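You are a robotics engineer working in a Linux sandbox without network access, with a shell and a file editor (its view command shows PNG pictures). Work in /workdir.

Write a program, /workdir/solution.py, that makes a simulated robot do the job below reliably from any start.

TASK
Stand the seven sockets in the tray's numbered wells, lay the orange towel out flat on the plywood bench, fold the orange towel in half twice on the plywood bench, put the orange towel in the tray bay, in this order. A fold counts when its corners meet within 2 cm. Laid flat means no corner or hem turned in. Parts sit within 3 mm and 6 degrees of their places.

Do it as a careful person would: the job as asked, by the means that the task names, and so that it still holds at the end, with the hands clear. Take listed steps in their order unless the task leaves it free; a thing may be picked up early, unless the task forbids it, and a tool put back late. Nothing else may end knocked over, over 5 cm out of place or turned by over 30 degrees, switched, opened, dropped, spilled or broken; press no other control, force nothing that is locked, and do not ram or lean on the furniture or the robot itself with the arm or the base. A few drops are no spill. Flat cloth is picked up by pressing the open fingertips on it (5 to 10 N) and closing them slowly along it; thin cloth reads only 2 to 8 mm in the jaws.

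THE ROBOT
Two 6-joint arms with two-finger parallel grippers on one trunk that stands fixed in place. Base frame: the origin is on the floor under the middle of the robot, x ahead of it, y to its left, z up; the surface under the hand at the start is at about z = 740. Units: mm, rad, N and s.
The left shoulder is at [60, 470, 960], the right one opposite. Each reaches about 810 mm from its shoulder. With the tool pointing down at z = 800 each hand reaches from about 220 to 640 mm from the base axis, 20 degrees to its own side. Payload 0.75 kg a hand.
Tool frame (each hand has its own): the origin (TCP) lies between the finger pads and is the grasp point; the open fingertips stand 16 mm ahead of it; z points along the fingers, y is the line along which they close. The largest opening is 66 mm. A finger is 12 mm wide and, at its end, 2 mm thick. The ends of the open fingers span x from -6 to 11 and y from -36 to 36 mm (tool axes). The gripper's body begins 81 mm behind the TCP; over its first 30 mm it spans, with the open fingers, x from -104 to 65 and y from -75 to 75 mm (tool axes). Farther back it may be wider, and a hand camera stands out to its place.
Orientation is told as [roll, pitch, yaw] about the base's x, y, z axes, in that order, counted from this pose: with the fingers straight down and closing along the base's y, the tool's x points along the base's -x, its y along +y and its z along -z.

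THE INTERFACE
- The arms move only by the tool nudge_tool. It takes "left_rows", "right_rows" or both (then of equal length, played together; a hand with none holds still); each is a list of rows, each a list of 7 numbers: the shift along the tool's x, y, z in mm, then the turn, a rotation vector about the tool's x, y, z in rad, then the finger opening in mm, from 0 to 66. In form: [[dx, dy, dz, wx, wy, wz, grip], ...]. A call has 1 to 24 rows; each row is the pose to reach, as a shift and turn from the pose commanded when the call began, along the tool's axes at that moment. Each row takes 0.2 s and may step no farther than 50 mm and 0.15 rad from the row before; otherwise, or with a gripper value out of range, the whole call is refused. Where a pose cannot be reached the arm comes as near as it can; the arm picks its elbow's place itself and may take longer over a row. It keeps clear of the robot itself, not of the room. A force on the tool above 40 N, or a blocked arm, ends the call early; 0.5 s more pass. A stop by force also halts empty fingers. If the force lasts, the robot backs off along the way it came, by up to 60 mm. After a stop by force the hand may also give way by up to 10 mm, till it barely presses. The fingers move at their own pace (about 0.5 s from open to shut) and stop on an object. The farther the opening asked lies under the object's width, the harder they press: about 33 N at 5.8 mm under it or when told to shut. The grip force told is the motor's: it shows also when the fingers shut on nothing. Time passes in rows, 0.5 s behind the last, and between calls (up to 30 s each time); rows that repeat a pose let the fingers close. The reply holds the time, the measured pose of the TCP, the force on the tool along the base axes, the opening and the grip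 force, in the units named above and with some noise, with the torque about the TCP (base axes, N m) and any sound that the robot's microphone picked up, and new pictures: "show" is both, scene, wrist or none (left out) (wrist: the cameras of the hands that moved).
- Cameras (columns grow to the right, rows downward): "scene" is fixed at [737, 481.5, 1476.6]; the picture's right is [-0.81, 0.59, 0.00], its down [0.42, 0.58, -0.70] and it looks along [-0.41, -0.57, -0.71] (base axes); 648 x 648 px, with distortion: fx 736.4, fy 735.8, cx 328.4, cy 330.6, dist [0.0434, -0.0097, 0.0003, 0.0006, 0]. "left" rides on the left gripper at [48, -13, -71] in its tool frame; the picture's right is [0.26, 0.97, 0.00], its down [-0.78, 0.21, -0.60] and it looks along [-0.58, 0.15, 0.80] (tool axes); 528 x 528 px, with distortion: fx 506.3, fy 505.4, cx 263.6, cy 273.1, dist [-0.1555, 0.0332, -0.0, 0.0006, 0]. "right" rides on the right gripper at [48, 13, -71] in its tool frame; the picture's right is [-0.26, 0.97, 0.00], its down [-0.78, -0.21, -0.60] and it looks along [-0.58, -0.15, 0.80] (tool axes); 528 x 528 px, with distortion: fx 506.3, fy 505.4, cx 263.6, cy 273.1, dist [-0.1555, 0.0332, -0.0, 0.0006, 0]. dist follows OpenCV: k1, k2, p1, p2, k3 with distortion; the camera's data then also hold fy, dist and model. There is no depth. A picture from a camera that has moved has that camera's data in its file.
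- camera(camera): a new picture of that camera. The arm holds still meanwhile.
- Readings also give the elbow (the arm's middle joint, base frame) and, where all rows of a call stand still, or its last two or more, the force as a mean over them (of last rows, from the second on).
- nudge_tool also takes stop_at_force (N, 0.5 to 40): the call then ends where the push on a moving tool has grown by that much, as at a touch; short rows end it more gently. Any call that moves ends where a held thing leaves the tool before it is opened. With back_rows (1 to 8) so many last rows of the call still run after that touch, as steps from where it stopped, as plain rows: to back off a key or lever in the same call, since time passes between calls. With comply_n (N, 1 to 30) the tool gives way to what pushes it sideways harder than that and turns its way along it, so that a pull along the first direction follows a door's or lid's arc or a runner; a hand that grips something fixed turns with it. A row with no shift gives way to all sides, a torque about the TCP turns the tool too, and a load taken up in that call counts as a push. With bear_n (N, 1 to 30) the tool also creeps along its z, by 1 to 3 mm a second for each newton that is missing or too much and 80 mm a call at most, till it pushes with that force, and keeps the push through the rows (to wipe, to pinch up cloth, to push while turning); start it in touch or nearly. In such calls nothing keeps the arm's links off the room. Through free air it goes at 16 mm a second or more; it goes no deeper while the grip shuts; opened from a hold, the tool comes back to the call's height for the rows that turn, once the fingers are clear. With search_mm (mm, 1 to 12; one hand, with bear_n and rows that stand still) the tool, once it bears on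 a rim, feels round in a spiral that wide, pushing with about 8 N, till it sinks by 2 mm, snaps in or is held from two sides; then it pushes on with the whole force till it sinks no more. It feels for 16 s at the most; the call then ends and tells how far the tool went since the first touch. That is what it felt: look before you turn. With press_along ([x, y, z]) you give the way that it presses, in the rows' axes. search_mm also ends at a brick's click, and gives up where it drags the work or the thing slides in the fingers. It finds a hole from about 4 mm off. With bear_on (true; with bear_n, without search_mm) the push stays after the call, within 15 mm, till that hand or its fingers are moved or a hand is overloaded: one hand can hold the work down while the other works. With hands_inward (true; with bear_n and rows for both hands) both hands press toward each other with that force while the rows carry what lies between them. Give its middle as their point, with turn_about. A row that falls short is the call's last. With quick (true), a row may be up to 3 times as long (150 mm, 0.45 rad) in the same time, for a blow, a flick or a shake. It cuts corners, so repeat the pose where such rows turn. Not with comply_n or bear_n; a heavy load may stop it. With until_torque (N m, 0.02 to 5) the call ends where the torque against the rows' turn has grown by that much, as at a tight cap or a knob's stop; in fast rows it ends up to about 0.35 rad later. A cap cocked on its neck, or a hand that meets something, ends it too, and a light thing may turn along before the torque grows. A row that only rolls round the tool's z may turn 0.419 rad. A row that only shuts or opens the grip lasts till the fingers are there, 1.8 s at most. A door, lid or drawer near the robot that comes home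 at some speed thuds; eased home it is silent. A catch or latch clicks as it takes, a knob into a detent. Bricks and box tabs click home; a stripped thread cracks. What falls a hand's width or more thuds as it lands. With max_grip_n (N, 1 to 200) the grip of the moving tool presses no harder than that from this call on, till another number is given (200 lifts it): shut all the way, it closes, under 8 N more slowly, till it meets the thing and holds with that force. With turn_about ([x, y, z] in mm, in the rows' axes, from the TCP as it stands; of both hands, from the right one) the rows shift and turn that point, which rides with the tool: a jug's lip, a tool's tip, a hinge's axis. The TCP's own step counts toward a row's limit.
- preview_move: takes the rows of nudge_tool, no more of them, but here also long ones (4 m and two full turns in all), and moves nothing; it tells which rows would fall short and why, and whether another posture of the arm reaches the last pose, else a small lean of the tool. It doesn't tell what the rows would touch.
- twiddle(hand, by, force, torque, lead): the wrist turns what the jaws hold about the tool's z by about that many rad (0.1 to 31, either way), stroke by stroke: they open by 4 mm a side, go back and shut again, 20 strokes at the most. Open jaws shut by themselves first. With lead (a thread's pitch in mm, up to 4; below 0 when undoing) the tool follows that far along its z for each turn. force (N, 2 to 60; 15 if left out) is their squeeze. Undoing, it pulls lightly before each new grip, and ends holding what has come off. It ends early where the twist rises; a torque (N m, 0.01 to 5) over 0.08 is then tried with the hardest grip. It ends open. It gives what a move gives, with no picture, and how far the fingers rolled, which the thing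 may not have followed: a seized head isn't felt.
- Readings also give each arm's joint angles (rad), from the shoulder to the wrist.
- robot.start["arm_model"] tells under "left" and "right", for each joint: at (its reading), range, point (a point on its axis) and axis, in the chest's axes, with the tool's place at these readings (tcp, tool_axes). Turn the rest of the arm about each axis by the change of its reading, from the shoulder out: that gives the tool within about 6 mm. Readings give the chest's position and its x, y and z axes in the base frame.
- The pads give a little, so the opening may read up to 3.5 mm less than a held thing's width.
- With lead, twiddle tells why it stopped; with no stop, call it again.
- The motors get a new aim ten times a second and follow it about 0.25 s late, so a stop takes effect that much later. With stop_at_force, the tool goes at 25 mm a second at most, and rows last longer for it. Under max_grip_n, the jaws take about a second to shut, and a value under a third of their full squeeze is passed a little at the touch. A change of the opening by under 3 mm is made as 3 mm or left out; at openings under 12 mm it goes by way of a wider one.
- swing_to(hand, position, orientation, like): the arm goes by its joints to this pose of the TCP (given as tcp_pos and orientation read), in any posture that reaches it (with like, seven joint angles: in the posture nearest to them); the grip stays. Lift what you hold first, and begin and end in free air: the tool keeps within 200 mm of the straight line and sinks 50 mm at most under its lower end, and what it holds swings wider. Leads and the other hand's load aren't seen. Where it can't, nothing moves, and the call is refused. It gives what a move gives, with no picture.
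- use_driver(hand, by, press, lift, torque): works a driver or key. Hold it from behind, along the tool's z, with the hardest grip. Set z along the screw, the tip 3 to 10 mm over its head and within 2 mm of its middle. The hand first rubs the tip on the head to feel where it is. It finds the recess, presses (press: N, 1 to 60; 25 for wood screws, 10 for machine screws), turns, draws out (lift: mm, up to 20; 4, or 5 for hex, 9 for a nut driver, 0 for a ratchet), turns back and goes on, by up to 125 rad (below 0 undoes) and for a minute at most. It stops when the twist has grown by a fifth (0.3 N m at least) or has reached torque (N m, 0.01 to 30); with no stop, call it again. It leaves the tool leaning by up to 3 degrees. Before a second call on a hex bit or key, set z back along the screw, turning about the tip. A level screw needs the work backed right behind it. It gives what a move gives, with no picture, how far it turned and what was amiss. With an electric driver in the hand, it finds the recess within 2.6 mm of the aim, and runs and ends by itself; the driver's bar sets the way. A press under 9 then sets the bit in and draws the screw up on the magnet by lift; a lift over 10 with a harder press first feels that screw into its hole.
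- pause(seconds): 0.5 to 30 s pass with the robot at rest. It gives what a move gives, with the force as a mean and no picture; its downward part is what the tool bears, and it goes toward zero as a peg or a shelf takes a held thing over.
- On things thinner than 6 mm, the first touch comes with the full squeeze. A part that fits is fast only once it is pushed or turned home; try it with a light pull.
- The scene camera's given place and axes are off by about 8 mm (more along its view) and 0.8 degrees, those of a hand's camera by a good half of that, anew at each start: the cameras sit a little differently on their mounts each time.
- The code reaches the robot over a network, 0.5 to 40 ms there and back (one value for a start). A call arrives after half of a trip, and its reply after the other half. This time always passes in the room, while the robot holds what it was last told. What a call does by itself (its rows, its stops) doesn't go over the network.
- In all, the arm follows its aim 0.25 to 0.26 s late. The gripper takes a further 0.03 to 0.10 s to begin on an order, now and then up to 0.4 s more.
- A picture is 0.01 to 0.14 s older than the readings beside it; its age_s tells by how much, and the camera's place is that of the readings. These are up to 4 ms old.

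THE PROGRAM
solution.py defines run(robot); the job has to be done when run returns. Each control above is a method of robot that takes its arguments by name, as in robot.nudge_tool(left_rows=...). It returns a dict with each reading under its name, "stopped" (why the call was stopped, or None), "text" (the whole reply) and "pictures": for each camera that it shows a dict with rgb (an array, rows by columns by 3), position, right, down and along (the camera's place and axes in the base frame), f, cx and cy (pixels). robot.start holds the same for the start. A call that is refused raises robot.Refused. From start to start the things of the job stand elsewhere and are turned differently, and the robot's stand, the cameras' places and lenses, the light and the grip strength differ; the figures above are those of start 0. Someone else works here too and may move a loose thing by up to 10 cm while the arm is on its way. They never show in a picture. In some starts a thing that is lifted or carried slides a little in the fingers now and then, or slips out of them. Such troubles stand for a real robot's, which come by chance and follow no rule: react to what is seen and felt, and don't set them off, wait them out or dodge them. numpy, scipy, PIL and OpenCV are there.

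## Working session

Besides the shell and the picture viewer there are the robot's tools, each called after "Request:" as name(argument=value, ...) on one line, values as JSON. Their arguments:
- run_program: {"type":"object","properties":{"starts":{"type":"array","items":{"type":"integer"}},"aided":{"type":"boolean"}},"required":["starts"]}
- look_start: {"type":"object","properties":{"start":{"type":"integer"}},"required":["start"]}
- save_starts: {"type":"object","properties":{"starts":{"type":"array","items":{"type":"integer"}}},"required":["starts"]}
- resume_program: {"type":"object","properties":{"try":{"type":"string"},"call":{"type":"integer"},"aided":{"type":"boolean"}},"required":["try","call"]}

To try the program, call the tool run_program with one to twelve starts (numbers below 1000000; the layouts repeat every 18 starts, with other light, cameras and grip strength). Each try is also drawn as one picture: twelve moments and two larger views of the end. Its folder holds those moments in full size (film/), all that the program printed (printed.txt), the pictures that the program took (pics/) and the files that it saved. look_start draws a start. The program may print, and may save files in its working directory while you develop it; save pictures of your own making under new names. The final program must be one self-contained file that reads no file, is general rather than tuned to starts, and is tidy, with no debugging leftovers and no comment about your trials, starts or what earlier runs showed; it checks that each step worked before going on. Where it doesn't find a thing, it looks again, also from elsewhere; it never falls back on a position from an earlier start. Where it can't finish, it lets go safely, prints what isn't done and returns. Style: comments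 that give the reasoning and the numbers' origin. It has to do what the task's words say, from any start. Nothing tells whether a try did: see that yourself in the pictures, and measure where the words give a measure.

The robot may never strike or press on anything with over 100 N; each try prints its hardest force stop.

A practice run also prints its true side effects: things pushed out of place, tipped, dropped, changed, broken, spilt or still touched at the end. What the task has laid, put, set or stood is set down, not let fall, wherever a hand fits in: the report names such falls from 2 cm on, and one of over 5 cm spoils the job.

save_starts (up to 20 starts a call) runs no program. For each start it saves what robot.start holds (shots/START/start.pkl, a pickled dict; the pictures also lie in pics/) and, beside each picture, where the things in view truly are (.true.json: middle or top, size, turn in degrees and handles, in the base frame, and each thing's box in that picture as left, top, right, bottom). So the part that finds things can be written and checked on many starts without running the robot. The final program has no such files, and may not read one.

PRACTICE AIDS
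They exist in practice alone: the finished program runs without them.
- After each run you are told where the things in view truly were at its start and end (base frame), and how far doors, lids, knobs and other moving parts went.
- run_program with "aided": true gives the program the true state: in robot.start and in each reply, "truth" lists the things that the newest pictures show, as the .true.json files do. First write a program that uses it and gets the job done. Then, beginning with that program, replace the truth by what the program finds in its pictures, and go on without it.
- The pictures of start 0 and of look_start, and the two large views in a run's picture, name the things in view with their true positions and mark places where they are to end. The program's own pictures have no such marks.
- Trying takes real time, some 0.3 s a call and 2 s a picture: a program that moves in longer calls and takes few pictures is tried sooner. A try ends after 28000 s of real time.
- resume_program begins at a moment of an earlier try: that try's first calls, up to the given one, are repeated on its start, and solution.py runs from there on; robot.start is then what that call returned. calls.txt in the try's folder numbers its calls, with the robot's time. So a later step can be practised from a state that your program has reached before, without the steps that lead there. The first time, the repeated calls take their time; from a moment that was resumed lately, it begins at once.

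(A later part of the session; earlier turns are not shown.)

```bash
cd /workdir; sed -n 1,420p src/f_towel.py
```

```text
# ======================================================================================
# The towel
# ======================================================================================

LONG, SHORT, THICK = 434.0, 290.0, 4.0      # the towel, measured in pictures
DIAGONAL = float(np.hypot(LONG, SHORT))
# Fingertips tend to slide over flat cloth. Set down on either side of a corner, this far from
# its point, they push its hems up instead.
INSET, STRADDLE = 21.0, 64.0
SPAN = 410.0        # between the hands when a long hem is just taut
# Where the left hand lays its corner, from the bench's edge and from the tray's side: this it
# reaches wherever the tray stands, clear of the tray and of the robot's stand.
NEAR, SIDE = 85.0, 44.0
HEM_INSET = 25.0    # from a corner to where a hand takes the hem
LAYER = 6.0         # from one layer of the folded towel to the next
# Openings for taking a hem: a wide one copes with waves, a narrow one leaves a short tail that lands where it should.
WIDE, NARROW = 42.0, 27.0
TAIL = 15.0         # how far beyond the fingertips that tail lands
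# Where the first fold lays its upper corners, from the lower ones (left and right, measured like spot).
# The upper layer has the shorter way round the second fold, so it is set off to the left by half of
# that. Cloth resists shear, so this comes with a slight turn.
SET_OFF = np.array([[5.0, -9.0], [-4.0, -11.0]])
DRIFT = np.array([[-5.0, 0.0], [-3.0, 0.0]])    # how far laying it drags the lower corners along
ATTEMPTS, SPREADS = 6, 16       # spreading mostly takes three to six steps


class Tip:
    """A point of the towel's outline that may be a corner."""

    def __init__(self, point, inward, score):
        self.point, self.inward, self.score = point, inward, score

    @property
    def hold(self):
        return self.point + INSET * self.inward


class Shape:
    """The towel's outline on the bench, as points 1 mm apart, counter-clockwise."""

    def __init__(self, grid, mask, views=()):
        self.views = views
        contour = max(cv2.findContours(mask.astype(np.uint8), cv2.RETR_EXTERNAL, cv2.CHAIN_APPROX_NONE)[0], key=len)
        ring = ndimage.gaussian_filter1d(grid.place(contour[:, 0, ::-1]), 1.2, axis=0, mode="wrap")
        self.area = cv2.contourArea(ring.astype(np.float32), True)
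        ring, self.area = ring[::int(np.sign(self.area)) or 1], abs(self.area)
        run = np.r_[0, np.cumsum(np.linalg.norm(np.diff(ring, axis=0), axis=1))]
        steps = np.arange(run[-1])
        self.ring = np.c_[np.interp(steps, run, ring[:, 0]), np.interp(steps, run, ring[:, 1]), np.full(len(steps), BENCH)]
        self.middle = at(grid.place(np.argwhere(mask).mean(0)), BENCH)

    def straight(self, index, way):
        """The outline leaving a point: a point on it, its direction and how far it runs straight."""
        line = None
        for length in (20, 26, 34, 44, 58, 75, 100):
            points = self.ring[(index + way * np.arange(4, length)) % len(self.ring)]
            mean = points.mean(0)
            along = np.linalg.svd(points - mean, full_matrices=False)[2][0]
            if line and np.abs(np.cross(points - mean, along)[:, 2]).max() > 1.3:
                break
            line = mean, along * np.sign(along @ (points[-1] - points[0])), length
        return line

    def tips(self):
        """The outline's points, scored by how like a corner they are.

        Two hems meet sharply, square or (where the corner is creased) narrower, and run on
        straight; where folds make a point, it is blunt or its sides bend.
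        """
        back, ahead = (np.roll(self.ring, k, 0) - self.ring for k in (16, -16))
        bend = np.arctan2(np.cross(ahead, back)[:, 2], (ahead * back).sum(1)) % (2 * np.pi)
        found = []
        for index in np.flatnonzero((bend == ndimage.minimum_filter1d(bend, 25, mode="wrap")) & (bend < 2.3)):
            (p, a, run_a), (q, b, run_b) = self.straight(index, 1), self.straight(index, -1)
            angle = np.arccos(np.clip(a @ b, -1, 1))
            meet = p + a * np.cross(q - p, b)[2] / (np.cross(a, b)[2] + 1e-9)
            blunt = norm(meet - self.ring[index]) * np.tan(angle / 2)
            square = np.exp(-((angle - np.pi / 2) / (0.22 if angle > np.pi / 2 else 0.75)) ** 2)
            score = square * np.sqrt(min(run_a, 60) * min(run_b, 60)) / 60 / (1 + (blunt / 4) ** 2)
            found.append(Tip(self.ring[index], unit(a + b), max(score, 0.02)))
            found[-1].features = (angle, blunt, run_a, run_b)  #DBG
        return sorted(found, key=lambda tip: -tip.score)

    def box(self):
        """Corners of the smallest rectangle round it: near left, near right, far right, far left."""
        corners = cv2.boxPoints(cv2.minAreaRect(self.ring[:, :2].astype(np.float32)))
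        corners = np.c_[corners, np.full(4, BENCH)]
        return corners[np.argsort([(bearing(c - corners.mean(0)) - np.pi / 2) % (2 * np.pi) for c in corners])]

    def corners(self):
        """The outline's points that reach farthest into the corners of its box."""
        box = self.box()
        outward = [unit(unit(c - box[k - 1]) + unit(c - box[(k + 1) % 4])) for k, c in enumerate(box)]
        return [Tip(self.ring[(self.ring @ out).argmax()], -out, 1.0) for out in outward]

    def fits(self, length, width, short, over, bent=22):
        """True if this is a rectangle with straight sides, none too short or too long by so much.

        short and over may be pairs, for the long and the short sides.
        """
        corners = np.array([tip.point for tip in self.corners()])
        sides = np.linalg.norm(corners - np.roll(corners, -1, 0), axis=1)
        sides = np.roll(sides, int(sides[0] < sides[1])).reshape(2, 2) - [length, width]
        rim = np.linspace(corners, np.roll(corners, -1, 0), 16).reshape(-1, 1, 3)
        bow = np.linalg.norm(rim - self.ring, axis=2).min(1).max()
        dbg("fits", length, width, sides.ravel(), bow, self.area / length / width) if abs(self.area / length / width - 1) < 0.2 else None  #DBG
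        return (sides + short).min() > 0 and (sides - over).max() < 0 and bow < bent and self.area > 0.96 * length * width

    def is_flat(self):
        """A corner turned in shortens a short hem by 20 mm or more; a long one may just be wavy."""
        return self.fits(LONG, SHORT, (30, 16), 12)

    def flap_over(self, a, b):
        """The point of a flap that lies across the hem from a to b, or None.

        Where cloth stands out beyond a hem, the hem shows as a dark line if it is uppermost.
        """
        along, across = unit(b - a), np.cross(UP, unit(b - a))
        beyond, line = (self.ring - a) @ across, np.linspace(a, b, 60)
        ring = self.ring[:, :2].astype(np.float32)
        inside = line[[cv2.pointPolygonTest(ring, (float(x), float(y)), True) > 10 for x, y, _ in line]]
        if beyond.max() < 40 or (self.middle - a) @ across > 0 or len(inside) < 8:
            return None
        part, offsets = np.linspace(0, 1, 40)[:, None], np.arange(-14, 15, 1.5)
        stretch = inside[-1] - part * along * min(norm(inside[-1] - inside[0]), 120) + 10 * UP
        lines = np.array([stretch + (p + part * (q - p)) * across for p in offsets for q in offsets])
        seam = max(view.agreement(lines, lines + along, 1.2).max() for view in self.views)
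        dbg("seam", float(seam))  #DBG
        return None if seam > 0.62 else self.ring[beyond.argmax()]      # a free hem scores about 0.8, none 0.2


def corner_scores(steps_a, steps_b, arm_length):
    """For each point of a map, how well two hems that leave it along the map's axes lie on edges.

    steps_a and steps_b tell where the picture steps up along the first and the second axis. A hem
    may run askew by 0.4 rad, and the worse of the two counts.
    """
    run, arms = np.arange(6, arm_length), []
    for axis, steps in enumerate((steps_a, steps_b)):
        sums = []
        for slope in np.arange(-0.4, 0.41, 0.05):
            line = np.zeros((2 * arm_length + 1,) * 2, np.float32)
            line[arm_length + np.rint(slope * run).astype(int), arm_length + run] = 1 / len(run)
            sums.append(cv2.filter2D(np.float32(steps), -1, line.T.copy() if axis else line, borderType=cv2.BORDER_CONSTANT) - 0.3 * slope ** 2)
        arms.append(np.max(sums, 0))
    return np.minimum(*arms)


def stacked_corners(view, tray, near, a, b):
    """The top layer's corner (None if unclear), and the one made by the outermost hems of all layers.

    a and b point along the hems into the cloth. An upper hem shows as a sharp step from its bright
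    face down into the shade that it casts, and the top corner is the innermost that has two of them.
    """
    way = np.arange(-30, 110, 0.5)
    points = near + way[:, None, None] * a + way[:, None] * b
    light, seen = view.resample(points, np.log(view.rgb[..., :2] + np.float32(15)).mean(2))
    cloth = np.clip(view.resample(points, view.orange(tray))[0] / 0.6, 0, 1)
    rims, hems = [], []
    for axis in (0, 1):
        def slope(values, blur):
            return ndimage.gaussian_filter(values, np.roll((blur, 4), axis), order=np.roll((1, 0), axis))
        sharp = slope(light, 2) - slope(light, 7)
        rims.append(0.8 * np.tanh(9 * slope(cloth, 2)) * seen)
        hems.append(np.maximum(sharp / (np.abs(sharp) + 0.01) * cloth * seen, rims[-1]))
    outer, scores = corner_scores(*rims, 110), corner_scores(*hems, 70)
    tops = peaks(scores, 4, max(0.45, 0.8 * min(scores.max(), 0.8)))
    dbg("   stack", [(round(float(scores[k]), 2), *(points[k] - near)[:2].round().astype(int).tolist()) for k in peaks(scores, 4, 0.4)[:5]], float(outer.max()))  #DBG
    return points[max(tops, key=sum)] if tops else None, points[np.unravel_index(outer.argmax(), outer.shape)]


class TowelWork(Cell):
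    """Spreads the towel, folds it and lays it in the bay."""

    def __init__(self, robot):
        super().__init__(robot)
        self.let_go_at = []     # where the hands last let go of the towel, and how sure that it was a corner
        self.steps = []         # what was done to spread it since it last hung from one point
        self.hems = np.zeros(2)     # how far from the bench's edge the lower layer's corners were last seen
        self.shirt = None       # a map of the blue shirt that lies beside the free bench
        self.random = np.random.default_rng(0)

    def spot(self, x, y, z=0.0):
        """A point of the free bench right of the tray: x from the bench's edge, y from the tray's side."""
        return self.tray.place(-250 + x, -TRAY_HALF[1] - y, z)

    def measure(self, point):
        """The inverse of spot."""
        x, y, z = self.tray.local(point)
        return np.array([x + 250, -TRAY_HALF[1] - y, z])

    def in_wells(self):
        return [Socket(size, self.tray.well(size) - WELL_DEPTH * UP) for size in SIZES]

    # ---- finding ----

    def scan(self, near=None):
        """Look down on the towel until its whole outline has been seen."""
        grid = Grid(self.spot(-90, 700), self.spot(560, -330), 1.0)
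        points, cover, views = grid.points(BENCH + THICK), np.full(grid.shape, np.inf), []
        blue = self.shirt[1] if self.shirt else np.zeros(grid.shape, bool)
        searches = [self.spot(x, y) for x, y in ((170, 230), (330, 120), (330, 400), (100, 480), (200, -150))]
        target, mask, tried = searches.pop(0) if near is None else near, None, []
        for _ in range(8):
            arm = self.look_down(target, 450) or self.look_down(target, 330)
            tried.append(target)
            if arm:
                view = self.look(arm)
                orange, seen = view.resample(points, view.orange(self.tray))
                cover = np.where(seen, np.minimum(cover, orange), cover)    # folds hide bench, never the reverse
                r, _, b = cv2.split(cv2.blur(view.resample(points)[0], (5, 5)).astype(float))
                blue = np.where(seen & (orange < 0.3), 0.75 * b > r + 5, blue)
                views.append(view)
            labels, count = ndimage.label(ndimage.binary_closing(np.isfinite(cover) & (cover > 0.3), iterations=3))
            sizes = np.bincount(labels.ravel())[1:]
            if not count or sizes.max() < 2000:
                if not searches:
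                    break
                target = searches.pop(0)
                continue
            mask = ndimage.binary_fill_holes(labels == 1 + sizes.argmax())
            unseen = points[ndimage.binary_dilation(mask, iterations=3) & ~mask & np.isinf(cover)]
            if len(unseen) < 12:
                break
            # Aim a little beyond the unseen stretch that lies farthest from all aims so far.
            edge = unseen[np.min([np.linalg.norm(unseen - aim, axis=1) for aim in tried], 0).argmax()]
            target = unseen[np.linalg.norm(unseen - edge, axis=1) < 250].mean(0)
        if mask is None:
            raise Stuck("the towel is not to be seen")
        self.shirt = grid, ndimage.binary_opening(blue, iterations=3)
        shape = Shape(grid, mask, views)
        dbg_scan(self, grid, mask, shape)  #DBG
        return shape

    # ---- handling ----

    def free_for(self, pose, opening):
        """True if a hand in this pose touches nothing but the towel: the shirt would come along."""
        grid, blue = self.shirt
        near = pose[0] + np.array([(x, y, TIP) for x in (-18, 0, 18) for y in np.linspace(-1, 1, 7) * (opening / 2 + 14)]) @ pose[1].T
        return not grid.read(blue, near).any() and self.clearance((pose[0] + 3 * UP, pose[1]), opening, self.in_wells()) > 3

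    def pinch_pose(self, arm, point, along, goal=None, turned=0.0, opening=STRADDLE):
        """The best pose for a pinch whose ridge runs about along this direction, or None.

        The wrist must be left room to turn the cloth by an angle on its way to goal.
        """
        best, out = (np.inf, None), arm.outward(point)
        swing = 0.0 if goal is None else turned - wrap(arm.outward(goal) - out)
        for off in (0, -0.25, 0.25, -0.5, 0.5) if self.measure(point)[0] > 6 else ():
            towards = out + wrap(bearing(along) + off - out, np.pi)
            for yaw in (towards, towards + np.pi):
                spin = max(abs(wrap(yaw - out)), abs(wrap(yaw - out) + swing))
                pose = arm.holding_pose(point + THICK * UP, yaw, towards, most=0.7) if spin < 2.75 else None
                if pose and self.free_for(pose, opening):
                    cost = 2 * abs(off) + 0.2 * spin + norm(lean_and_yaw(pose[1])[0])
                    best = min(best, (cost, pose), key=lambda option: option[0])
        return best[1]

    def touch(self, arm, pose, opening, force):
        """Bring the fingertips just over the cloth. Returns the options that press them down on it."""
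        self.park(*[other for other in self.arms if other is not arm and other.grip > 0])
        self.travel(arm, (pose[0] + 45 * UP, pose[1]), grip=opening)
        miss = self.creep(arm, (pose[0] + 3 * UP, pose[1]), -UP, (20, 8, 0))
        dbg("touch miss", miss)  #DBG
        return dict(bear_n=force, press_along=[float(k) for k in arm.command[1].T @ -UP])

    def pinch(self, arm, pose, opening=STRADDLE, force=5.0, follow=np.zeros(3)):
        """Press the fingertips on the cloth and close them slowly. True if cloth is in the jaws.

        The hand moves by follow for each millimetre that a finger closes.
        """
        press = self.touch(arm, pose, opening, force)
        if force > 5:
            self.set_grip(arm, opening, 6, **press)
            dbg('pressed', arm.tip, 'outer z', arm.tip[2] - BENCH - arm.gap / 2 * abs(arm.pose[1][2, 1]), arm.force)  #DBG
        for _ in range(3):      # cloth that slides off a pad is taken for a loss, and halts the fingers
            grips = np.r_[[arm.gap] * 5, np.linspace(arm.gap - 4, 0, 12), 0, 0]
            (pos, axes), closed = arm.goal, (arm.gap - np.maximum(grips, 8)).clip(0) / 2
            if not self.play({arm: [(pos + k * follow, axes) for k in closed]}, {arm: grips}, **press):
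                break
        dbg("pinch", arm.name, "tip", arm.tip, "lean", norm(lean_and_yaw(pose[1])[0]), "force", arm.force, "GAP", arm.gap)  #DBG
        return 1.0 < arm.gap < opening - 4

    def rolled_pose(self, arm, tip, way, roll, opening, most=0.76, yaw=None):
        """The pose that closes along way, with the finger on that side raised by roll; or None.

        To reach out, it leans only about the closing line, which leaves the roll as it is.
        It has room to follow that finger while it closes.
        """
        out = arm.outward(tip)
        towards = out + wrap(bearing(way) + np.pi / 2 - out, np.pi)
        yaw = towards if yaw is None else yaw + wrap(towards - yaw, np.pi)
        for pitch in np.arange(0, most, 0.03):
            axes = turn(roll * np.cross(way, UP)) @ tool_axes(yaw, pitch, towards)
            pos = tip - TIP * axes[:, 2] + 5.4 * abs(axes[2, 0]) * UP
            if all(arm.reaches(pos + k * opening * way - 6 * k * UP, axes) for k in (0, 0.6)) and self.free_for((pos, axes), opening):
                return pos, axes
        return None

    def end_pose(self, arm, end, way, opening, drop, most=0.76):
        """The pose with one fingertip on the cloth and the other, lower by drop, 8 mm before its end.

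        way points into the cloth. None if out of reach.
        """
        poses = (self.rolled_pose(arm, end - 8 * way + opening / 2 * (np.cos(roll) * way + np.sin(roll) * UP), way, roll, opening, most)
                 for roll in drop / opening - np.array([0, 0.04, 0.08]))
        return next((pose for pose in poses if pose), None)

    def pinch_end(self, arm, pose, way, opening, force=10.0):
        """Push the end of the cloth up against the finger that stays on it. True if cloth is in the jaws."""
        return self.pinch(arm, pose, opening, force, pose[1][:, 1] * np.sign(pose[1][:, 1] @ way) * [1, 1, -1])

    def sweep(self, routes, speed=150.0, **options):
        """Lead the fingertips through lists of (point, yaw), the arms in step, at this many mm/s."""
        routes = {arm: [(arm.goal[0] + TIP * arm.goal[1][:, 2], lean_and_yaw(arm.goal[1])[1])] + list(route)
                  for arm, route in routes.items()}
        paths = {arm: [] for arm in routes}
        for leg in range(len(next(iter(routes.values()))) - 1):
            count = max(int(np.ceil(norm(route[leg + 1][0] - route[leg][0]) / (0.2 * speed) + 1e-6)) for route in routes.values())
            for arm, route in routes.items():
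                (a, _), (b, _) = route[leg:leg + 2]
                yaw_a, yaw_b = (arm.outward(p) + wrap(yaw - arm.outward(p)) for p, yaw in route[leg:leg + 2])
                for k in np.arange(1, count + 1) / count:
                    paths[arm].append(self.carrying_pose(arm, a + k * (b - a), yaw_a + k * (yaw_b - yaw_a)))
        return self.play({arm: path + path[-1:] for arm, path in paths.items()}, **options)

    @staticmethod
    def carrying_pose(arm, tip, yaw):
        """The most upright pose for the fingertips at a point, or as near to it as they come."""
        out, distance = arm.outward(tip), norm((tip - arm.shoulder)[:2])
        towards = out + np.pi * (distance < 300 and tip[2] < BENCH + 200)
        for shift in range(0, 400, 5):      # 450 mm from the shoulder, every height is in reach
            pose = arm.holding_pose(tip + shift * np.sign(450 - distance) * heading(out), yaw, towards, most=1.7, slack=10)
            if pose:
                return pose
        raise Stuck(f"the {arm.name} hand does not reach {tip.round()}")

    def release(self, *arms, opening=30.0):
        """Open the fingers and raise the hands."""
        self.play({arm: [arm.goal] * 4 for arm in arms}, {arm: np.linspace(8, opening, 4) for arm in arms})
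        self.lift_off(*arms)

    def lift_off(self, *arms):
        self.play({arm: arm.glide(arm.goal, (arm.goal[0] + 70 * UP, arm.goal[1]), 20) for arm in arms})

    def give_up_hold(self):
        """After a miss or a slip: lay what still hangs in a hand on the free bench, and let go.

        It is lifted clear first, since cloth that hangs over the bench's edge would pull the rest down.
        """
        for arm in self.arms[::-1] * 3:     # a way that was cut short is taken again
            if arm.grip == 0 and arm.gap > 1.0 and arm.tip[2] > BENCH + 70:
                self.set_grip(self.other(arm), OPEN, 3)
                self.park(self.other(arm))
                here, middle, end = arm.tip, self.spot(230, 200, 470), self.spot(90, 90, 35)
                spin = np.clip(wrap(lean_and_yaw(arm.goal[1])[1] - arm.outward(here)), -2, 2)
                self.sweep({arm: [(place, arm.outward(place) + spin) for place in (at((2 * here + middle) / 3, middle[2]), middle, end)]})
        for arm in self.arms:
            if arm.grip < OPEN:
                self.release(arm)

    def trail_pose(self, tip):
        """The right hand's pinch for trail (or None), the line's two ends and the turn on the way."""
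        start, end = self.spot(392, 412), self.spot(55, 15)
        turned = wrap(bearing(start - end) - bearing(tip.inward))
        return self.pinch_pose(self.right, tip.hold, tip.inward, end, turned), start, end, turned

    def trail(self, tip):
        """Hang the towel from a tip and lay it out in a line that ends where the left hand reaches.

        What hangs lowest, and so trails last, is always a corner.
        """
        arm, (pose, start, end, turned) = self.right, self.trail_pose(tip)
        self.steps = []
        if not self.pinch(arm, pose):
            return self.give_up_hold()
        yaw = lean_and_yaw(pose[1])[1]
        route = [(at(tip.hold, BENCH + 160), yaw), ((tip.hold + start) / 2 + 400 * UP, yaw + turned / 2), (start + 540 * UP, yaw + turned / 2)]
        route += [(start + k * (end - start) + z * UP, yaw + turned * (1 + k) / 2) for k, z in ((0, 490), (0.25, 400), (0.7, 170), (1, 10))]
        if self.sweep({arm: route}):
            return self.give_up_hold()
        self.let_go_at = [(arm.tip, tip.score)]
        self.release(arm)

    def abreast(self, yaws, *stages, side=SIDE):
        """Lead both hands through stages of (x, height, distance between them). True if a hold is lost."""
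        routes = {arm: [(self.spot(x, side + span * (arm is self.right), z), yaws[arm]) for x, z, span in stages] for arm in self.arms}
        return self.sweep(routes) or min(arm.gap for arm in self.arms) < 1.0

    def lift_by_two(self, poses):
        """Pinch with both hands and raise them a little. True if both hold the towel."""
        return (all(self.pinch(arm, poses[arm]) for arm in self.arms)
                and not self.sweep({arm: [(at(arm.tip, BENCH + 90), lean_and_yaw(arm.goal[1])[1])] for arm in self.arms})
                and min(arm.gap for arm in self.arms) > 1.0)

    def shake_out(self, tips, poses, yaws):
        """Lift the towel by two tips, draw it taut between them and lay it down towards the robot."""
        left, right = self.arms
        if not self.lift_by_two(poses) or self.abreast(yaws, (200, 350, norm(left.tip - right.tip) - 15)):
            return self.give_up_hold()
        diagonal = norm(tips[0].point - tips[1].point) > LONG + 20
        span, near, side = (DIAGONAL - 2 * INSET, 52, 24) if diagonal else (SPAN, NEAR, SIDE)      # short of the shirt
        self.steps.append("diagonal" if diagonal else "hem")
        # Touching down as far ahead as the left hand reaches leaves a way to drag the free hem straight.
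        far = next(x for x in range(390, 150, -5)
                   if left.holding_pose(self.spot(x, side, 260), yaws[left], left.outward(self.spot(x, side)), most=1.7, slack=10))
        stages = (far, 320), (far, 270), (far - 25, 215), (near + 40, 45), (near, 10)
        if self.abreast(yaws, *[(x, z, span) for x, z in stages], side=side):
            return self.give_up_hold()
        self.let_go_at = [(arm.tip, 1.0 if diagonal else tip.score) for arm, tip in zip(self.arms, tips)]
        self.release(left, right)

    def hem_poses(self, shape):
        """Each hand's pinch of the near hem, close to its corner; None if out of reach."""
        a, b = (tip.point for tip in shape.corners()[:2])
        poses = {}
        for arm, point in ((self.left, a + HEM_INSET * unit(b - a)), (self.right, b + HEM_INSET * unit(a - b))):
            point = shape.ring[np.linalg.norm(shape.ring - point, axis=1).argmin()]
            poses[arm] = self.measure(point)[0] > 10 and self.end_pose(arm, point, np.cross(UP, unit(b - a)), WIDE, 4.0)
```

```bash
cd /workdir; sed -n 420,863p src/f_towel.py
```

```text
            poses[arm] = self.measure(point)[0] > 10 and self.end_pose(arm, point, np.cross(UP, unit(b - a)), WIDE, 4.0)
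        return poses if all(poses.values()) else None

    def take_hem(self, shape):
        """Pinch the near hem by its ends. Returns these, or None."""
        a, b = (tip.point for tip in shape.corners()[:2])
        poses = self.hem_poses(shape)
        return (a, b) if poses and all(self.pinch_end(arm, poses[arm], np.cross(UP, unit(b - a)), WIDE) for arm in self.arms) else None

    def hang_over_edge(self, ends, side):
        """Lift the towel by the hem that the hands hold and lower its free hem behind the bench's edge.

        Drawn over that edge, a hem cannot tuck under. Returns the hands' yaws and distance, or None.
        """
        if ends is None:
            return None
        a, b = ends
        yaws = {arm: lean_and_yaw(arm.goal[1])[1] + self.tray.yaw - np.pi / 2 - bearing(b - a) for arm in self.arms}
        span = min(LONG, norm(a - b) + 28) - 2 * HEM_INSET + 14     # the soft arms yield 14 mm to keep the hem taut
        for stages in (((60, 150), (-25, 315)), ((-25, 215),)):
            if self.abreast(yaws, *[(x, z, span) for x, z in stages], side=side):
                return None
            self.wait(0.7)      # lets the swing die down
        return yaws, span

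    # ---- spreading ----

    def pair_poses(self, a, b):
        """Each hand's pinch of two tips and its yaw for laying them down; None if out of reach."""
        line, poses, yaws = bearing(b.point - a.point), {}, {}
        for arm, tip, inward in ((self.left, a, line), (self.right, b, line + np.pi)):
            # With the line between the hands along the bench's edge, the cloth leaves each hand half forward.
            turned = wrap(-np.pi / 2 - line) + wrap(inward + arm.side * np.pi / 4 - bearing(tip.inward))
            poses[arm] = self.pinch_pose(arm, tip.hold, tip.inward, self.spot(NEAR, 230 - 195 * arm.side), turned)
            if poses[arm] is None:
                return None
            yaws[arm] = lean_and_yaw(poses[arm][1])[1] + turned
        return poses, yaws

    def best_pair(self, tips):
        """The two tips that promise most, with their pinches; None if no pair is worth a try."""
        options = []
        for a in tips:
            for b in tips:
                span = norm(a.point - b.point)
                if span > SHORT + 10 and (a.point - b.point)[1] > 0.3 * span:
                    # A long hem is the aim. Only opposite corners lie farther apart; laid down
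                    # from those, the towel shows all four.
                    if span < LONG + 20:
                        options.append((np.interp(span, (SHORT + 10, LONG - 30), (0.4, 1)) * a.score * b.score, a, b))
                    elif "diagonal" not in self.steps:
                        options.append((0.1 + 0.02 * (a.score + b.score) + 1e-4 * span, a, b))
        for worth, a, b in sorted(options, key=lambda option: -option[0]):
            plan = worth > 0.06 and self.pair_poses(a, b)
            if plan:
                dbg("PAIR", worth, a.point, b.point)  #DBG
                return ((a, b), *plan)
        return None

    def spread(self, shape):
        """Take the towel a step nearer to lying flat."""
        tips, (a, b, _, _) = shape.tips(), (tip.point for tip in shape.corners())
        if shape.area > 0.68 * LONG * SHORT and (a - b) @ heading(self.tray.yaw + np.pi / 2) > max(330, 0.9 * norm(a - b)):
            if not self.hem_poses(shape) and self.steps[-3:] != ["drag"] * 3 and self.drag(shape):
                return self.steps.append("drag")
            if self.hem_poses(shape) and self.steps.count("turn") < 4:
                self.steps.append("turn")
                return self.turn_over(self.take_hem(shape))
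        if "hem" not in self.steps and self.steps.count("pair") < 4:
            for point, score in self.let_go_at:     # a corner stays creased from the pinch
                for tip in sorted(tips, key=lambda tip: norm(tip.hold - point))[:1]:
                    tip.score = max(tip.score, 0.9 * score) if norm(tip.hold - point) < 30 else tip.score
            pair = self.best_pair(tips)
            if pair:
                flap = shape.flap_over(*(tip.point for tip in pair[0])) if self.steps[-1:] == ["diagonal"] else None
                if flap is not None and self.peel(min(tips, key=lambda tip: norm(tip.point - flap)), pair[0][0]):
                    return None
                self.steps.append("pair")
                return self.shake_out(*pair)
        # What stays rolled up along a diagonal is hung from one of its sides.
        ends = [point for point, _ in self.let_go_at] if self.steps[-1:] == ["diagonal"] else []
        tips = [tip for tip in tips if self.trail_pose(tip)[0]]
        if not tips:
            return self.upset(shape)
        # Chance has a say, so that a pinch that fails is not tried for ever.
        return self.trail(max(tips, key=lambda tip: (0.15 + tip.score) * norm(tip.point - shape.middle) * self.random.uniform(0.6, 1)
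                              * (0.3 if any(norm(tip.hold - end) < 40 for end in ends) else 1)))

    def peel(self, flap, corner):
        """Turn a flap back off the hem that starts at corner; lifted, the hem would carry it like a washing line.

        False if the flap is out of reach.
        """
        arm, goal = self.right, self.spot(12, self.measure(corner.point)[1] + 0.85 * norm(flap.point - corner.point), 25)
        turned = 0.6 * wrap(bearing(goal - corner.point) - bearing(flap.point - corner.point))
        pose = self.pinch_pose(arm, flap.hold, flap.inward, goal, turned)
        if pose is None:
            return False
        self.steps.append("peel")
        if self.pinch(arm, pose):
            yaw, way = lean_and_yaw(pose[1])[1], goal - flap.hold
            self.sweep({arm: [(flap.hold + k * way + z * UP, yaw + k * turned) for k, z in ((0.1, 70), (0.4, 130), (0.8, 80), (1, 0))]})
        self.give_up_hold()
        return True

    def turn_over(self, ends):
        """Comb out a towel that is held by a long hem: hang it up and lay it down forwards."""
        left, side, hold = self.left, SIDE - 4, self.hang_over_edge(ends, SIDE - 4)
        if hold is None:
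            return self.give_up_hold()
        yaws, span = hold
        # The left hand lets go as low as it can while the free hem comes up on the bench.
        ends = [(300, 20), (300, 40)] + [(x, 65) for x in range(300, 100, -10)]
        poses = (left.holding_pose(self.spot(x, side, z), yaws[left], left.outward(self.spot(x, side)), most=1.7, slack=10) for x, z in ends)
        x, z = next(end for end, pose in zip(ends, poses) if pose and self.clearance(pose, 30.0, self.in_wells()) > 3)
        arc = [((215 + k * k * (x - 215)) * np.sin(k * np.pi / 2), z + (215 - z) * np.cos(k * np.pi / 2), span) for k in np.arange(1, 7) / 6]
        dbg('turn end', x, z)  #DBG
        if self.abreast(yaws, *arc, side=side):
            return self.give_up_hold()
        self.let_go_at = []
        self.release(*self.arms, opening=40.0)

    def drag(self, shape):
        """Draw the nearly flat towel along by its leading hem, until both hands reach its near corners."""
        ends = np.array([tip.point for tip in shape.corners()[:2]])
        ways = np.array([self.spot(45, 30), self.spot(45, 30 + norm(ends[1] - ends[0]))]) - ends
        # The corner that has farther to go has the say.
        corner, way = (np.average(k, 0, (ways ** 2).sum(1) + 1) for k in (ends, ways))
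        inward = np.cross(UP, np.roll(shape.ring, -15, 0) - np.roll(shape.ring, 15, 0))
        leading = [(point, unit(normal)) for point, normal in zip(shape.ring[::12], inward[::12])
                   if unit(normal) @ unit(way) < -0.6 and self.measure(point)[0] > 10]
        # Pulled in line with that corner, the towel does not swivel about it.
        for point, normal in sorted(leading, key=lambda hold: abs(np.cross(hold[0] - corner, way)[2])):
            for arm in self.arms:
                pose = self.end_pose(arm, point, normal, WIDE, 4.0)
                goal = point + 30 * normal + way + 15 * unit(way)
                if pose and self.rolled_pose(arm, goal + 15 * UP, normal, 0.0, 50.0):
                    if self.pinch_end(arm, pose, normal, WIDE):
                        yaw = lean_and_yaw(pose[1])[1]
                        self.sweep({arm: [(at(arm.tip, BENCH + 30), yaw), (goal + 30 * UP, yaw), (goal + 15 * UP, yaw)]}, 100)
                    self.give_up_hold()
                    tell(self, 'dragged')  #DBG
                    return True
        return False

    def upset(self, shape):
        """Lift the towel by its top layer alone, so that any folds fall open, and lay it on the free bench."""
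        inward = [unit(shape.middle - point) for point in shape.ring[::40]]
        places = [(shape.middle, heading(k * np.pi / 4)) for k in range(4)]
        places += [(point + 45 * way, way) for point, way in zip(shape.ring[::40], inward)]
        self.random.shuffle(places)
        self.steps, self.let_go_at = [], []
        for point, along in places:
            for arm in self.arms[::-1]:
                # The layers' height is not known: the fingers feel their way down from above them.
                pose = self.pinch_pose(arm, at(point, BENCH + 30), along, opening=44.0)
                if pose and self.clearance((pose[0] - 18 * UP, pose[1]), 44.0, self.in_wells()) > 3:
                    if self.pinch(arm, pose, 44.0, 7.0):
                        self.sweep({arm: [(at(point, BENCH + 200), lean_and_yaw(pose[1])[1])]})
                    return self.give_up_hold()
        raise Stuck("the towel lies out of reach")

    # ---- folding ----

    def look_at_stack(self, near, a, b, layers):
        """stacked_corners, from a close picture; from another one if that is not clear."""
        near = at(near, self.tray.ground(near + 40 * (a + b)) + layers * LAYER)
        found = None, near
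        for inward, distance in ((25, 240), (25, 330), (70, 280)):
            arm = found[0] is None and self.look_down(near + inward * (a + b), distance)
            found = stacked_corners(self.look(arm), self.tray, near, a, b) if arm else found
        return found

    def strip_corners(self, shape):
        """The left and right corner of the once folded towel's lower layer, and those of its upper one.

        They are measured like spot. Where the upper layer hides a lower hem, that lies where it was
        last seen; where it hides one end, that is a towel's length from the other.
        """
        ahead, leftward = heading(self.tray.yaw), heading(self.tray.yaw + np.pi / 2)
        stacks = [self.look_at_stack(tip.point, ahead, -arm.side * leftward, 2) for arm, tip in zip(self.arms, shape.corners())]
        if any(top is None for top, _ in stacks):
            return None
        upper, lower = (np.array([self.measure(stack[k])[:2] for stack in stacks]) for k in (0, 1))
        shows = (upper - lower) * [[1, 1], [1, -1]] > 2.5
        self.hems = lower[:, 0] = np.where(shows[:, 0], lower[:, 0], np.maximum(self.hems, lower[:, 0]))
        for k, sign in ((0, 1), (1, -1)):
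            if not shows[k, 1]:
                lower[k, 1] = sign * max(sign * lower[k, 1], sign * lower[1 - k, 1] - LONG + 1)
        return lower, upper

    def laying_axes(self, arm, point, way, roll=0.12):
        """How to hold an end that is to fall along way: with the finger on that side raised by roll, or as near to that as may be."""
        rolls = sorted(np.arange(-0.6, 0.13, 0.06), key=lambda other: abs(other - roll))
        poses = (self.rolled_pose(arm, point, way, other, 8.0, yaw=lean_and_yaw(arm.goal[1])[1]) for other in rolls)
        return next((pose[1] for pose in poses if pose), arm.goal[1])

    def steer(self, tips, axes=None):
        """Bring fingertips to points, allowing for the lag that their last move left.

        The hands lean out from the given (or present) axes as far as reach demands. What two hands lag towards
        each other is the pull of the hem, and is left alone.
        """
        lags, axes = {arm: arm.goal[0] - arm.pose[0] for arm in tips}, axes or {arm: arm.pose[1] for arm in tips}
        sideways, paths = np.mean([lag[1] for lag in lags.values()]), {}
        for arm, lag in lags.items():
            tip, outwards = tips[arm] + [lag[0], sideways, lag[2]], np.cross(heading(arm.outward(tips[arm])), UP)
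            leant = [turn(lean * outwards) @ arm.goal[1] @ arm.pose[1].T @ axes[arm] for lean in np.arange(0, 0.6, 0.02)]
            turned = next((a for a in leant if arm.reaches(tip - TIP * a[:, 2], a, 8)), leant[0])
            paths[arm] = arm.glide(arm.goal, (tip - TIP * turned[:, 2], turned), 16)
        return self.play({arm: path + path[-1:] for arm, path in paths.items()})

    def let_fall(self, arms, way, opening):
        """Open the fingers; the one behind stays where it is, and the held end falls along way."""
        grips = np.r_[np.linspace(16, opening, 6), [opening] * 3]
        paths = {arm: [(arm.goal[0] + (grip - arm.gap) / 2 * way, arm.goal[1]) for grip in grips] for arm in arms}
        self.play(paths, {arm: grips for arm in arms})
        self.lift_off(*arms)

    def lay_hem(self, goals, stages, opening):
        """Draw the held hem towards the robot until the fingertips are at goals (measured like spot), and let it fall.

        stages tell how far before its goal and how high a hand passes. It never sinks faster than it
        draws back, or slack would gather and push the hem out when it is let go. True if it was not lost.
        """
        ahead = heading(self.tray.yaw)
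        axes = {arm: self.laying_axes(arm, self.spot(*goal, 12), -ahead) for arm, goal in goals.items()}
        for before, height in stages:
            if self.steer({arm: self.spot(x + before, y, height) for arm, (x, y) in goals.items()}, axes):
                return self.give_up_hold()
        rec(self, 'hem over', goals={arm.name: goal for arm, goal in goals.items()})  #DBG
        self.let_fall(self.arms, -ahead, opening + 8)
        rec(self, 'hem laid')  #DBG
        return True

    def fold_across(self, ends):
        """Fold a towel that is held by a long hem across, but stop short, so that both hems show. True if done.

        The left hand does not reach the far hem of the flat towel. So the towel is hung from its near
        hem and laid down forwards, and the held half is drawn back over the other.
        """
        side, ahead = SIDE + 8, heading(self.tray.yaw)
        hold = self.hang_over_edge(ends, side)
        if hold is None:
            return self.give_up_hold()
        # The upper hem must land where the left hand can take it again, the lower one about 40 mm short of that.
        upper = next((x for x in range(94, 70, -4) if self.end_pose(self.left, self.spot(x + 10, side, 9), ahead, NARROW, 3.0)), 70)
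        lower, (yaws, span) = max(upper - 42, 36), hold
        # Drawn 135 mm high, the free hem trails the fingertips by 200 mm.
        if self.abreast(yaws, (65, 200, span), (190, 175, span), (lower + 185, 145, span), side=side) or self.steer(
                {arm: self.spot(lower + 200 + 5 * arm.side, self.measure(arm.tip)[1], 135) for arm in self.arms}):
            return self.give_up_hold()
        self.wait(0.5)
        if self.abreast(yaws, (lower + 165, 108, span), (upper + 90, 76, span), side=side):
            return self.give_up_hold()
        rec(self, 'f1 drawn', lower=lower, upper=upper)  #DBG
        self.hems = np.full(2, float(lower))
        return self.lay_hem({arm: (upper + 20, self.measure(arm.tip)[1] - 4) for arm in self.arms}, ((34, 42), (14, 26), (0, 20)), WIDE)

    def take_upper_hem(self, upper):
        """Pinch the upper layer's hem alone, by its ends. True if both hands hold it."""
        a, b = (self.spot(*corner, LAYER + 3) for corner in upper)
        way = np.cross(UP, unit(b - a))
        for arm, corner in zip(self.arms, (a, b)):
            poses = (self.end_pose(arm, corner + arm.side * inset * unit(b - a), way, NARROW, P['how'][0]) for inset in (HEM_INSET, 18, 12))
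            pose = next(filter(None, poses), None)
            if pose is None or not self.pinch_end(arm, pose, way, NARROW, P['how'][1]):
                rec(self, 'al missed', arm=arm.name)  #DBG
                return False
        rec(self, 'al pinched')  #DBG
        return True

    def lay_anew(self, lower, upper):
        """Lift the upper layer off the lower, which it would drag along, and lay its corners on the lower ones."""
        rec(self, 'al start', upper=upper, lower=lower, wanted=lower + DRIFT + SET_OFF)  #DBG
        if not self.take_upper_hem(upper):
            return self.give_up_hold()
        goals, lifted = {}, {}
        for arm, corner, place in zip(self.arms, upper, lower + DRIFT + SET_OFF):
            x, y, _ = self.measure(arm.tip)
            goals[arm], lifted[arm] = (place[0] + TAIL, y + place[1] - corner[1]), self.spot(x + 12, y, 42)
        if self.steer(lifted):
            return self.give_up_hold()
        self.hems = lower[:, 0] + DRIFT[:, 0]
        return self.lay_hem(goals, P['path'], NARROW)

    def fold_along(self, shape, lower, upper):
        """Lay the right end of the folded strip on its left end.

        It is carried low: hanging high from one point, its sides would curl into a tube.
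        """
        arm, (left, right) = self.right, (self.spot(*corner) for corner in (lower + upper) / 2)
        way = unit(left - right)
        across, stagger = np.cross(way, UP), abs(lower[1, 1] - upper[1, 1])
        end = right + 45 * across - stagger / 2 * way
        end = shape.ring[np.linalg.norm(shape.ring - end, axis=1).argmin()]
        opening = max(38.0, stagger + 26)       # the finger that stays must be on both layers
        pose = self.end_pose(arm, end, way, opening, 8.0, 0.31)
        if pose is None or not self.pinch_end(arm, pose, way, opening) or arm.gap < 3.4:     # one layer reads 2.7
            rec(self, 'f2 missed')  #DBG
            return self.give_up_hold()
        rec(self, 'f2 pinched', opening=opening, end=self.measure(end))  #DBG
        hold, yaw = at(arm.tip, BENCH), lean_and_yaw(pose[1])[1]
        goal = left + ((hold - right) @ across - 3) * across - ((hold - right) @ way + P['lead']) * way
        if self.sweep({arm: [(hold + 25 * way + 55 * UP, yaw), (hold + 55 * way + 70 * UP, yaw), (goal - 90 * way + 70 * UP, yaw)]}):
            return self.give_up_hold()
        # Fingers that point back along the cloth bend it less, and so shift its layers less.
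        axes = {arm: self.laying_axes(arm, goal + 22 * UP, way, P['roll'])}
        if any(self.steer({arm: goal - k * way + z * UP}, axes) for k, z in ((50, 52), (22, 38), (0, 30))):
            return self.give_up_hold()
        rec(self, 'f2 over', goal=self.measure(goal))  #DBG
        self.let_fall([arm], way, opening + 8)
        rec(self, 'f2 laid')  #DBG

    def stow(self, shape):
        """Carry the folded towel into the bay by its open end, which keeps the layers together.

        Where the left hand does not reach that end, the right one takes it and turns it about.
        Returns the side of the bay on which that end then lies (1: left), or None.
        """
        a, b, c, d = (tip.point for tip in shape.corners())
        way, opening = unit(b + c - a - d), P['open']
        goals = {arm: self.tray.place(BAY_X, 72 * arm.side, TRAY_FLOOR) for arm in self.arms}
        plans = ((arm, part, self.end_pose(arm, a + part * (d - a), way, opening, 16.0, 0.31))
                 for arm in self.arms if arm.holding_pose(goals[arm], 0, arm.outward(goals[arm]), most=0.5) for part in (0.42, 0.36, 0.3))
        arm, part, pose = next((plan for plan in plans if plan[2]), (None,) * 3)
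        if pose is None or not self.pinch_end(arm, pose, way, opening) or arm.gap < 8:      # four layers read 9 or more
            rec(self, 'st missed')  #DBG
            return self.give_up_hold()
        rec(self, 'st pinched', part=part)  #DBG
        goal = goals[arm] + arm.side * (part - 0.5) * (SHORT / 2) * heading(self.tray.yaw)
        hold, yaw, trailing = at(arm.tip, BENCH), lean_and_yaw(pose[1])[1], heading(self.tray.yaw - arm.side * np.pi / 2)
        route = [(hold + 30 * way + 90 * UP, yaw), (hold + 60 * way + 265 * UP, yaw)]
        yaw += bearing(trailing) - bearing(way)
        route += [(goal + 174 * trailing + 255 * UP, yaw)]
        # The fold touches down near the bay's end, and the hand comes down on an arc round it.
        arc = [(goal + k * trailing + z * UP, yaw) for k, z in ((174, 186), (152, 160), (107, 135), (67, 90), (40, 50))]
        if self.sweep({arm: route}) or self.sweep({arm: arc}, 100):
            return self.give_up_hold()
        # Drawn along for a little, held as low as they were picked up, the layers all come taut and lie as they did.
        axes = {arm: self.laying_axes(arm, goal + 22 * UP, -trailing, P['sroll'])}
        if any(self.steer({arm: goal + k * trailing + z * UP}, axes) for k, z in ((22, 28), (0, P['sz']))):
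            return self.give_up_hold()
        rec(self, 'st over')  #DBG
        self.let_fall([arm], -trailing, 46.0)
        rec(self, 'st laid')  #DBG
        return arm.side

    # ---- the steps of the job, each checked ----

    def lay_flat(self):
        """Spread the towel until it lies flat, and lay its upper half roughly on the lower. True if done."""
        self.steps, self.let_go_at = [], []
        for _ in range(SPREADS):
            shape = self.scan(self.spot(170, 230))
            dbg('STATE heap', shape.area / LONG / SHORT, self.steps)  #DBG
            if not (shape.is_flat() and self.hem_poses(shape)):
                self.spread(shape)
                continue
            self.steps, self.let_go_at = [], []
            rec(self, 'f1 start', outline=fspots(self, [t.point for t in shape.corners()]))  #DBG
            if self.fold_across(self.take_hem(shape)):
                return True
        return False

    def fold_twice(self, limit):
        """Bring the first fold's corners together, and make the second fold.

        Returns the packet's outline and how far apart its corners lie, or None if a fold is spoilt.
        """
        folded, layings = None, 0
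        for _ in range(7):
            shape = self.scan(self.spot(120, 240))
            dbg('STATE strip', shape.area / LONG / SHORT)  #DBG
            if folded and shape.fits(LONG / 2, SHORT / 2, 35, 40, 32):
                return shape, self.packet_spread(shape, *folded)
            corners = shape.fits(LONG, SHORT / 2, 30, (30, 60), 40) and self.strip_corners(shape)
            rec(self, 'al seen', seen=corners, outline=fspots(self, [t.point for t in shape.corners()]))  #DBG
            if not corners:
                break
            offsets, folded = corners[1] - corners[0], None
            dbg('OFF', offsets.ravel())  #DBG
            # The upper hem can be taken alone only where it stops short of the lower.
            if offsets[:, 0].max() > 13 and layings < 3:
                layings += 1
                self.lay_anew(*corners)
            elif np.linalg.norm(offsets, axis=1).max() < limit + 2 and shape.fits(LONG, SHORT / 2, 30, (30, limit), 40):
                rec(self, 'f2 start')  #DBG
                self.fold_along(shape, *corners)
                folded = corners
            else:
                break
        return None

    def packet_spread(self, shape, lower, upper):
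        """How far apart the twice folded towel's corners lie.

        Those of the bottom layers lie where they did in the strip. The top one shows, and the one
        under it shows by its left hem.
        """
        ahead, leftward = heading(self.tray.yaw), heading(self.tray.yaw + np.pi / 2)
        top, outer = self.look_at_stack(shape.corners()[0].point, ahead, -leftward, 4)
        if top is None:
            return np.inf
        top, outer = self.measure(top)[:2], self.measure(outer)[:2]
        under = top[0] + upper[1, 0] - lower[1, 0], outer[1]
        corners = np.array([lower[0], upper[0], under, top])
        rec(self, 'packet seen', top=top, outer=outer, est=corners, outline=fspots(self, [t.point for t in shape.corners()]))  #DBG
        return np.linalg.norm(corners[:, None] - corners, axis=2).max()

    def put_away(self, shape):
        """Lay the packet in the bay. Returns how far its top corner then lies from the outermost hems, or None."""
        for _ in range(3):
            side = self.stow(shape)
            shape = self.scan(self.tray.pos if side else self.spot(120, 140))
            dbg('STATE bay', shape.area / LONG / SHORT)  #DBG
            if not shape.fits(LONG / 2, SHORT / 2, 45, 40, 32):
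                break
            if side:
                ahead, leftward = side * heading(self.tray.yaw), side * heading(self.tray.yaw + np.pi / 2)
                top, outer = self.look_at_stack(shape.corners()[1 - side].point, ahead, -leftward, 4)
                rec(self, 'bay seen', top=None if top is None else self.measure(top), outer=self.measure(outer), outline=fspots(self, [t.point for t in shape.corners()]))  #DBG
                # The packet's top, 30 mm over the bench, is mapped a little too large.
                inside = (np.abs(self.tray.local(shape.ring) - [BAY_X, 0, 0])[:, :2] < BAY_HALF + 12).all()
                return norm(top - outer) if inside and top is not None else None
        return None

    def handle_towel(self):
        """Spread, fold and stow the towel. A fold that is not good enough is shaken out and made anew."""
        for attempt in range(ATTEMPTS):
            # The task allows 20 mm, and the pictures are good to about 3. The fewer attempts are left, the less is asked.
            limit = np.interp(attempt, (1, ATTEMPTS - 2, ATTEMPTS - 1), (P['limit'], 21, 45))
            packet = self.lay_flat() and self.fold_twice(limit)
            dbg('ATTEMPT', attempt, 'packet', packet and packet[1])  #DBG
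            if packet and packet[1] < limit:
                spread = self.put_away(packet[0])
                dbg('ATTEMPT', attempt, 'bay', spread)  #DBG
                if spread is not None and spread < limit:
                    if max(packet[1], spread) > 21:
                        raise Stuck(f"the towel is in the bay, but its corners lie {max(packet[1], spread):.0f} mm apart")
                    return
            if attempt < ATTEMPTS - 1:
                self.upset(self.scan(self.spot(140, 100)))
        raise Stuck("the towel is not folded and in the bay")
```

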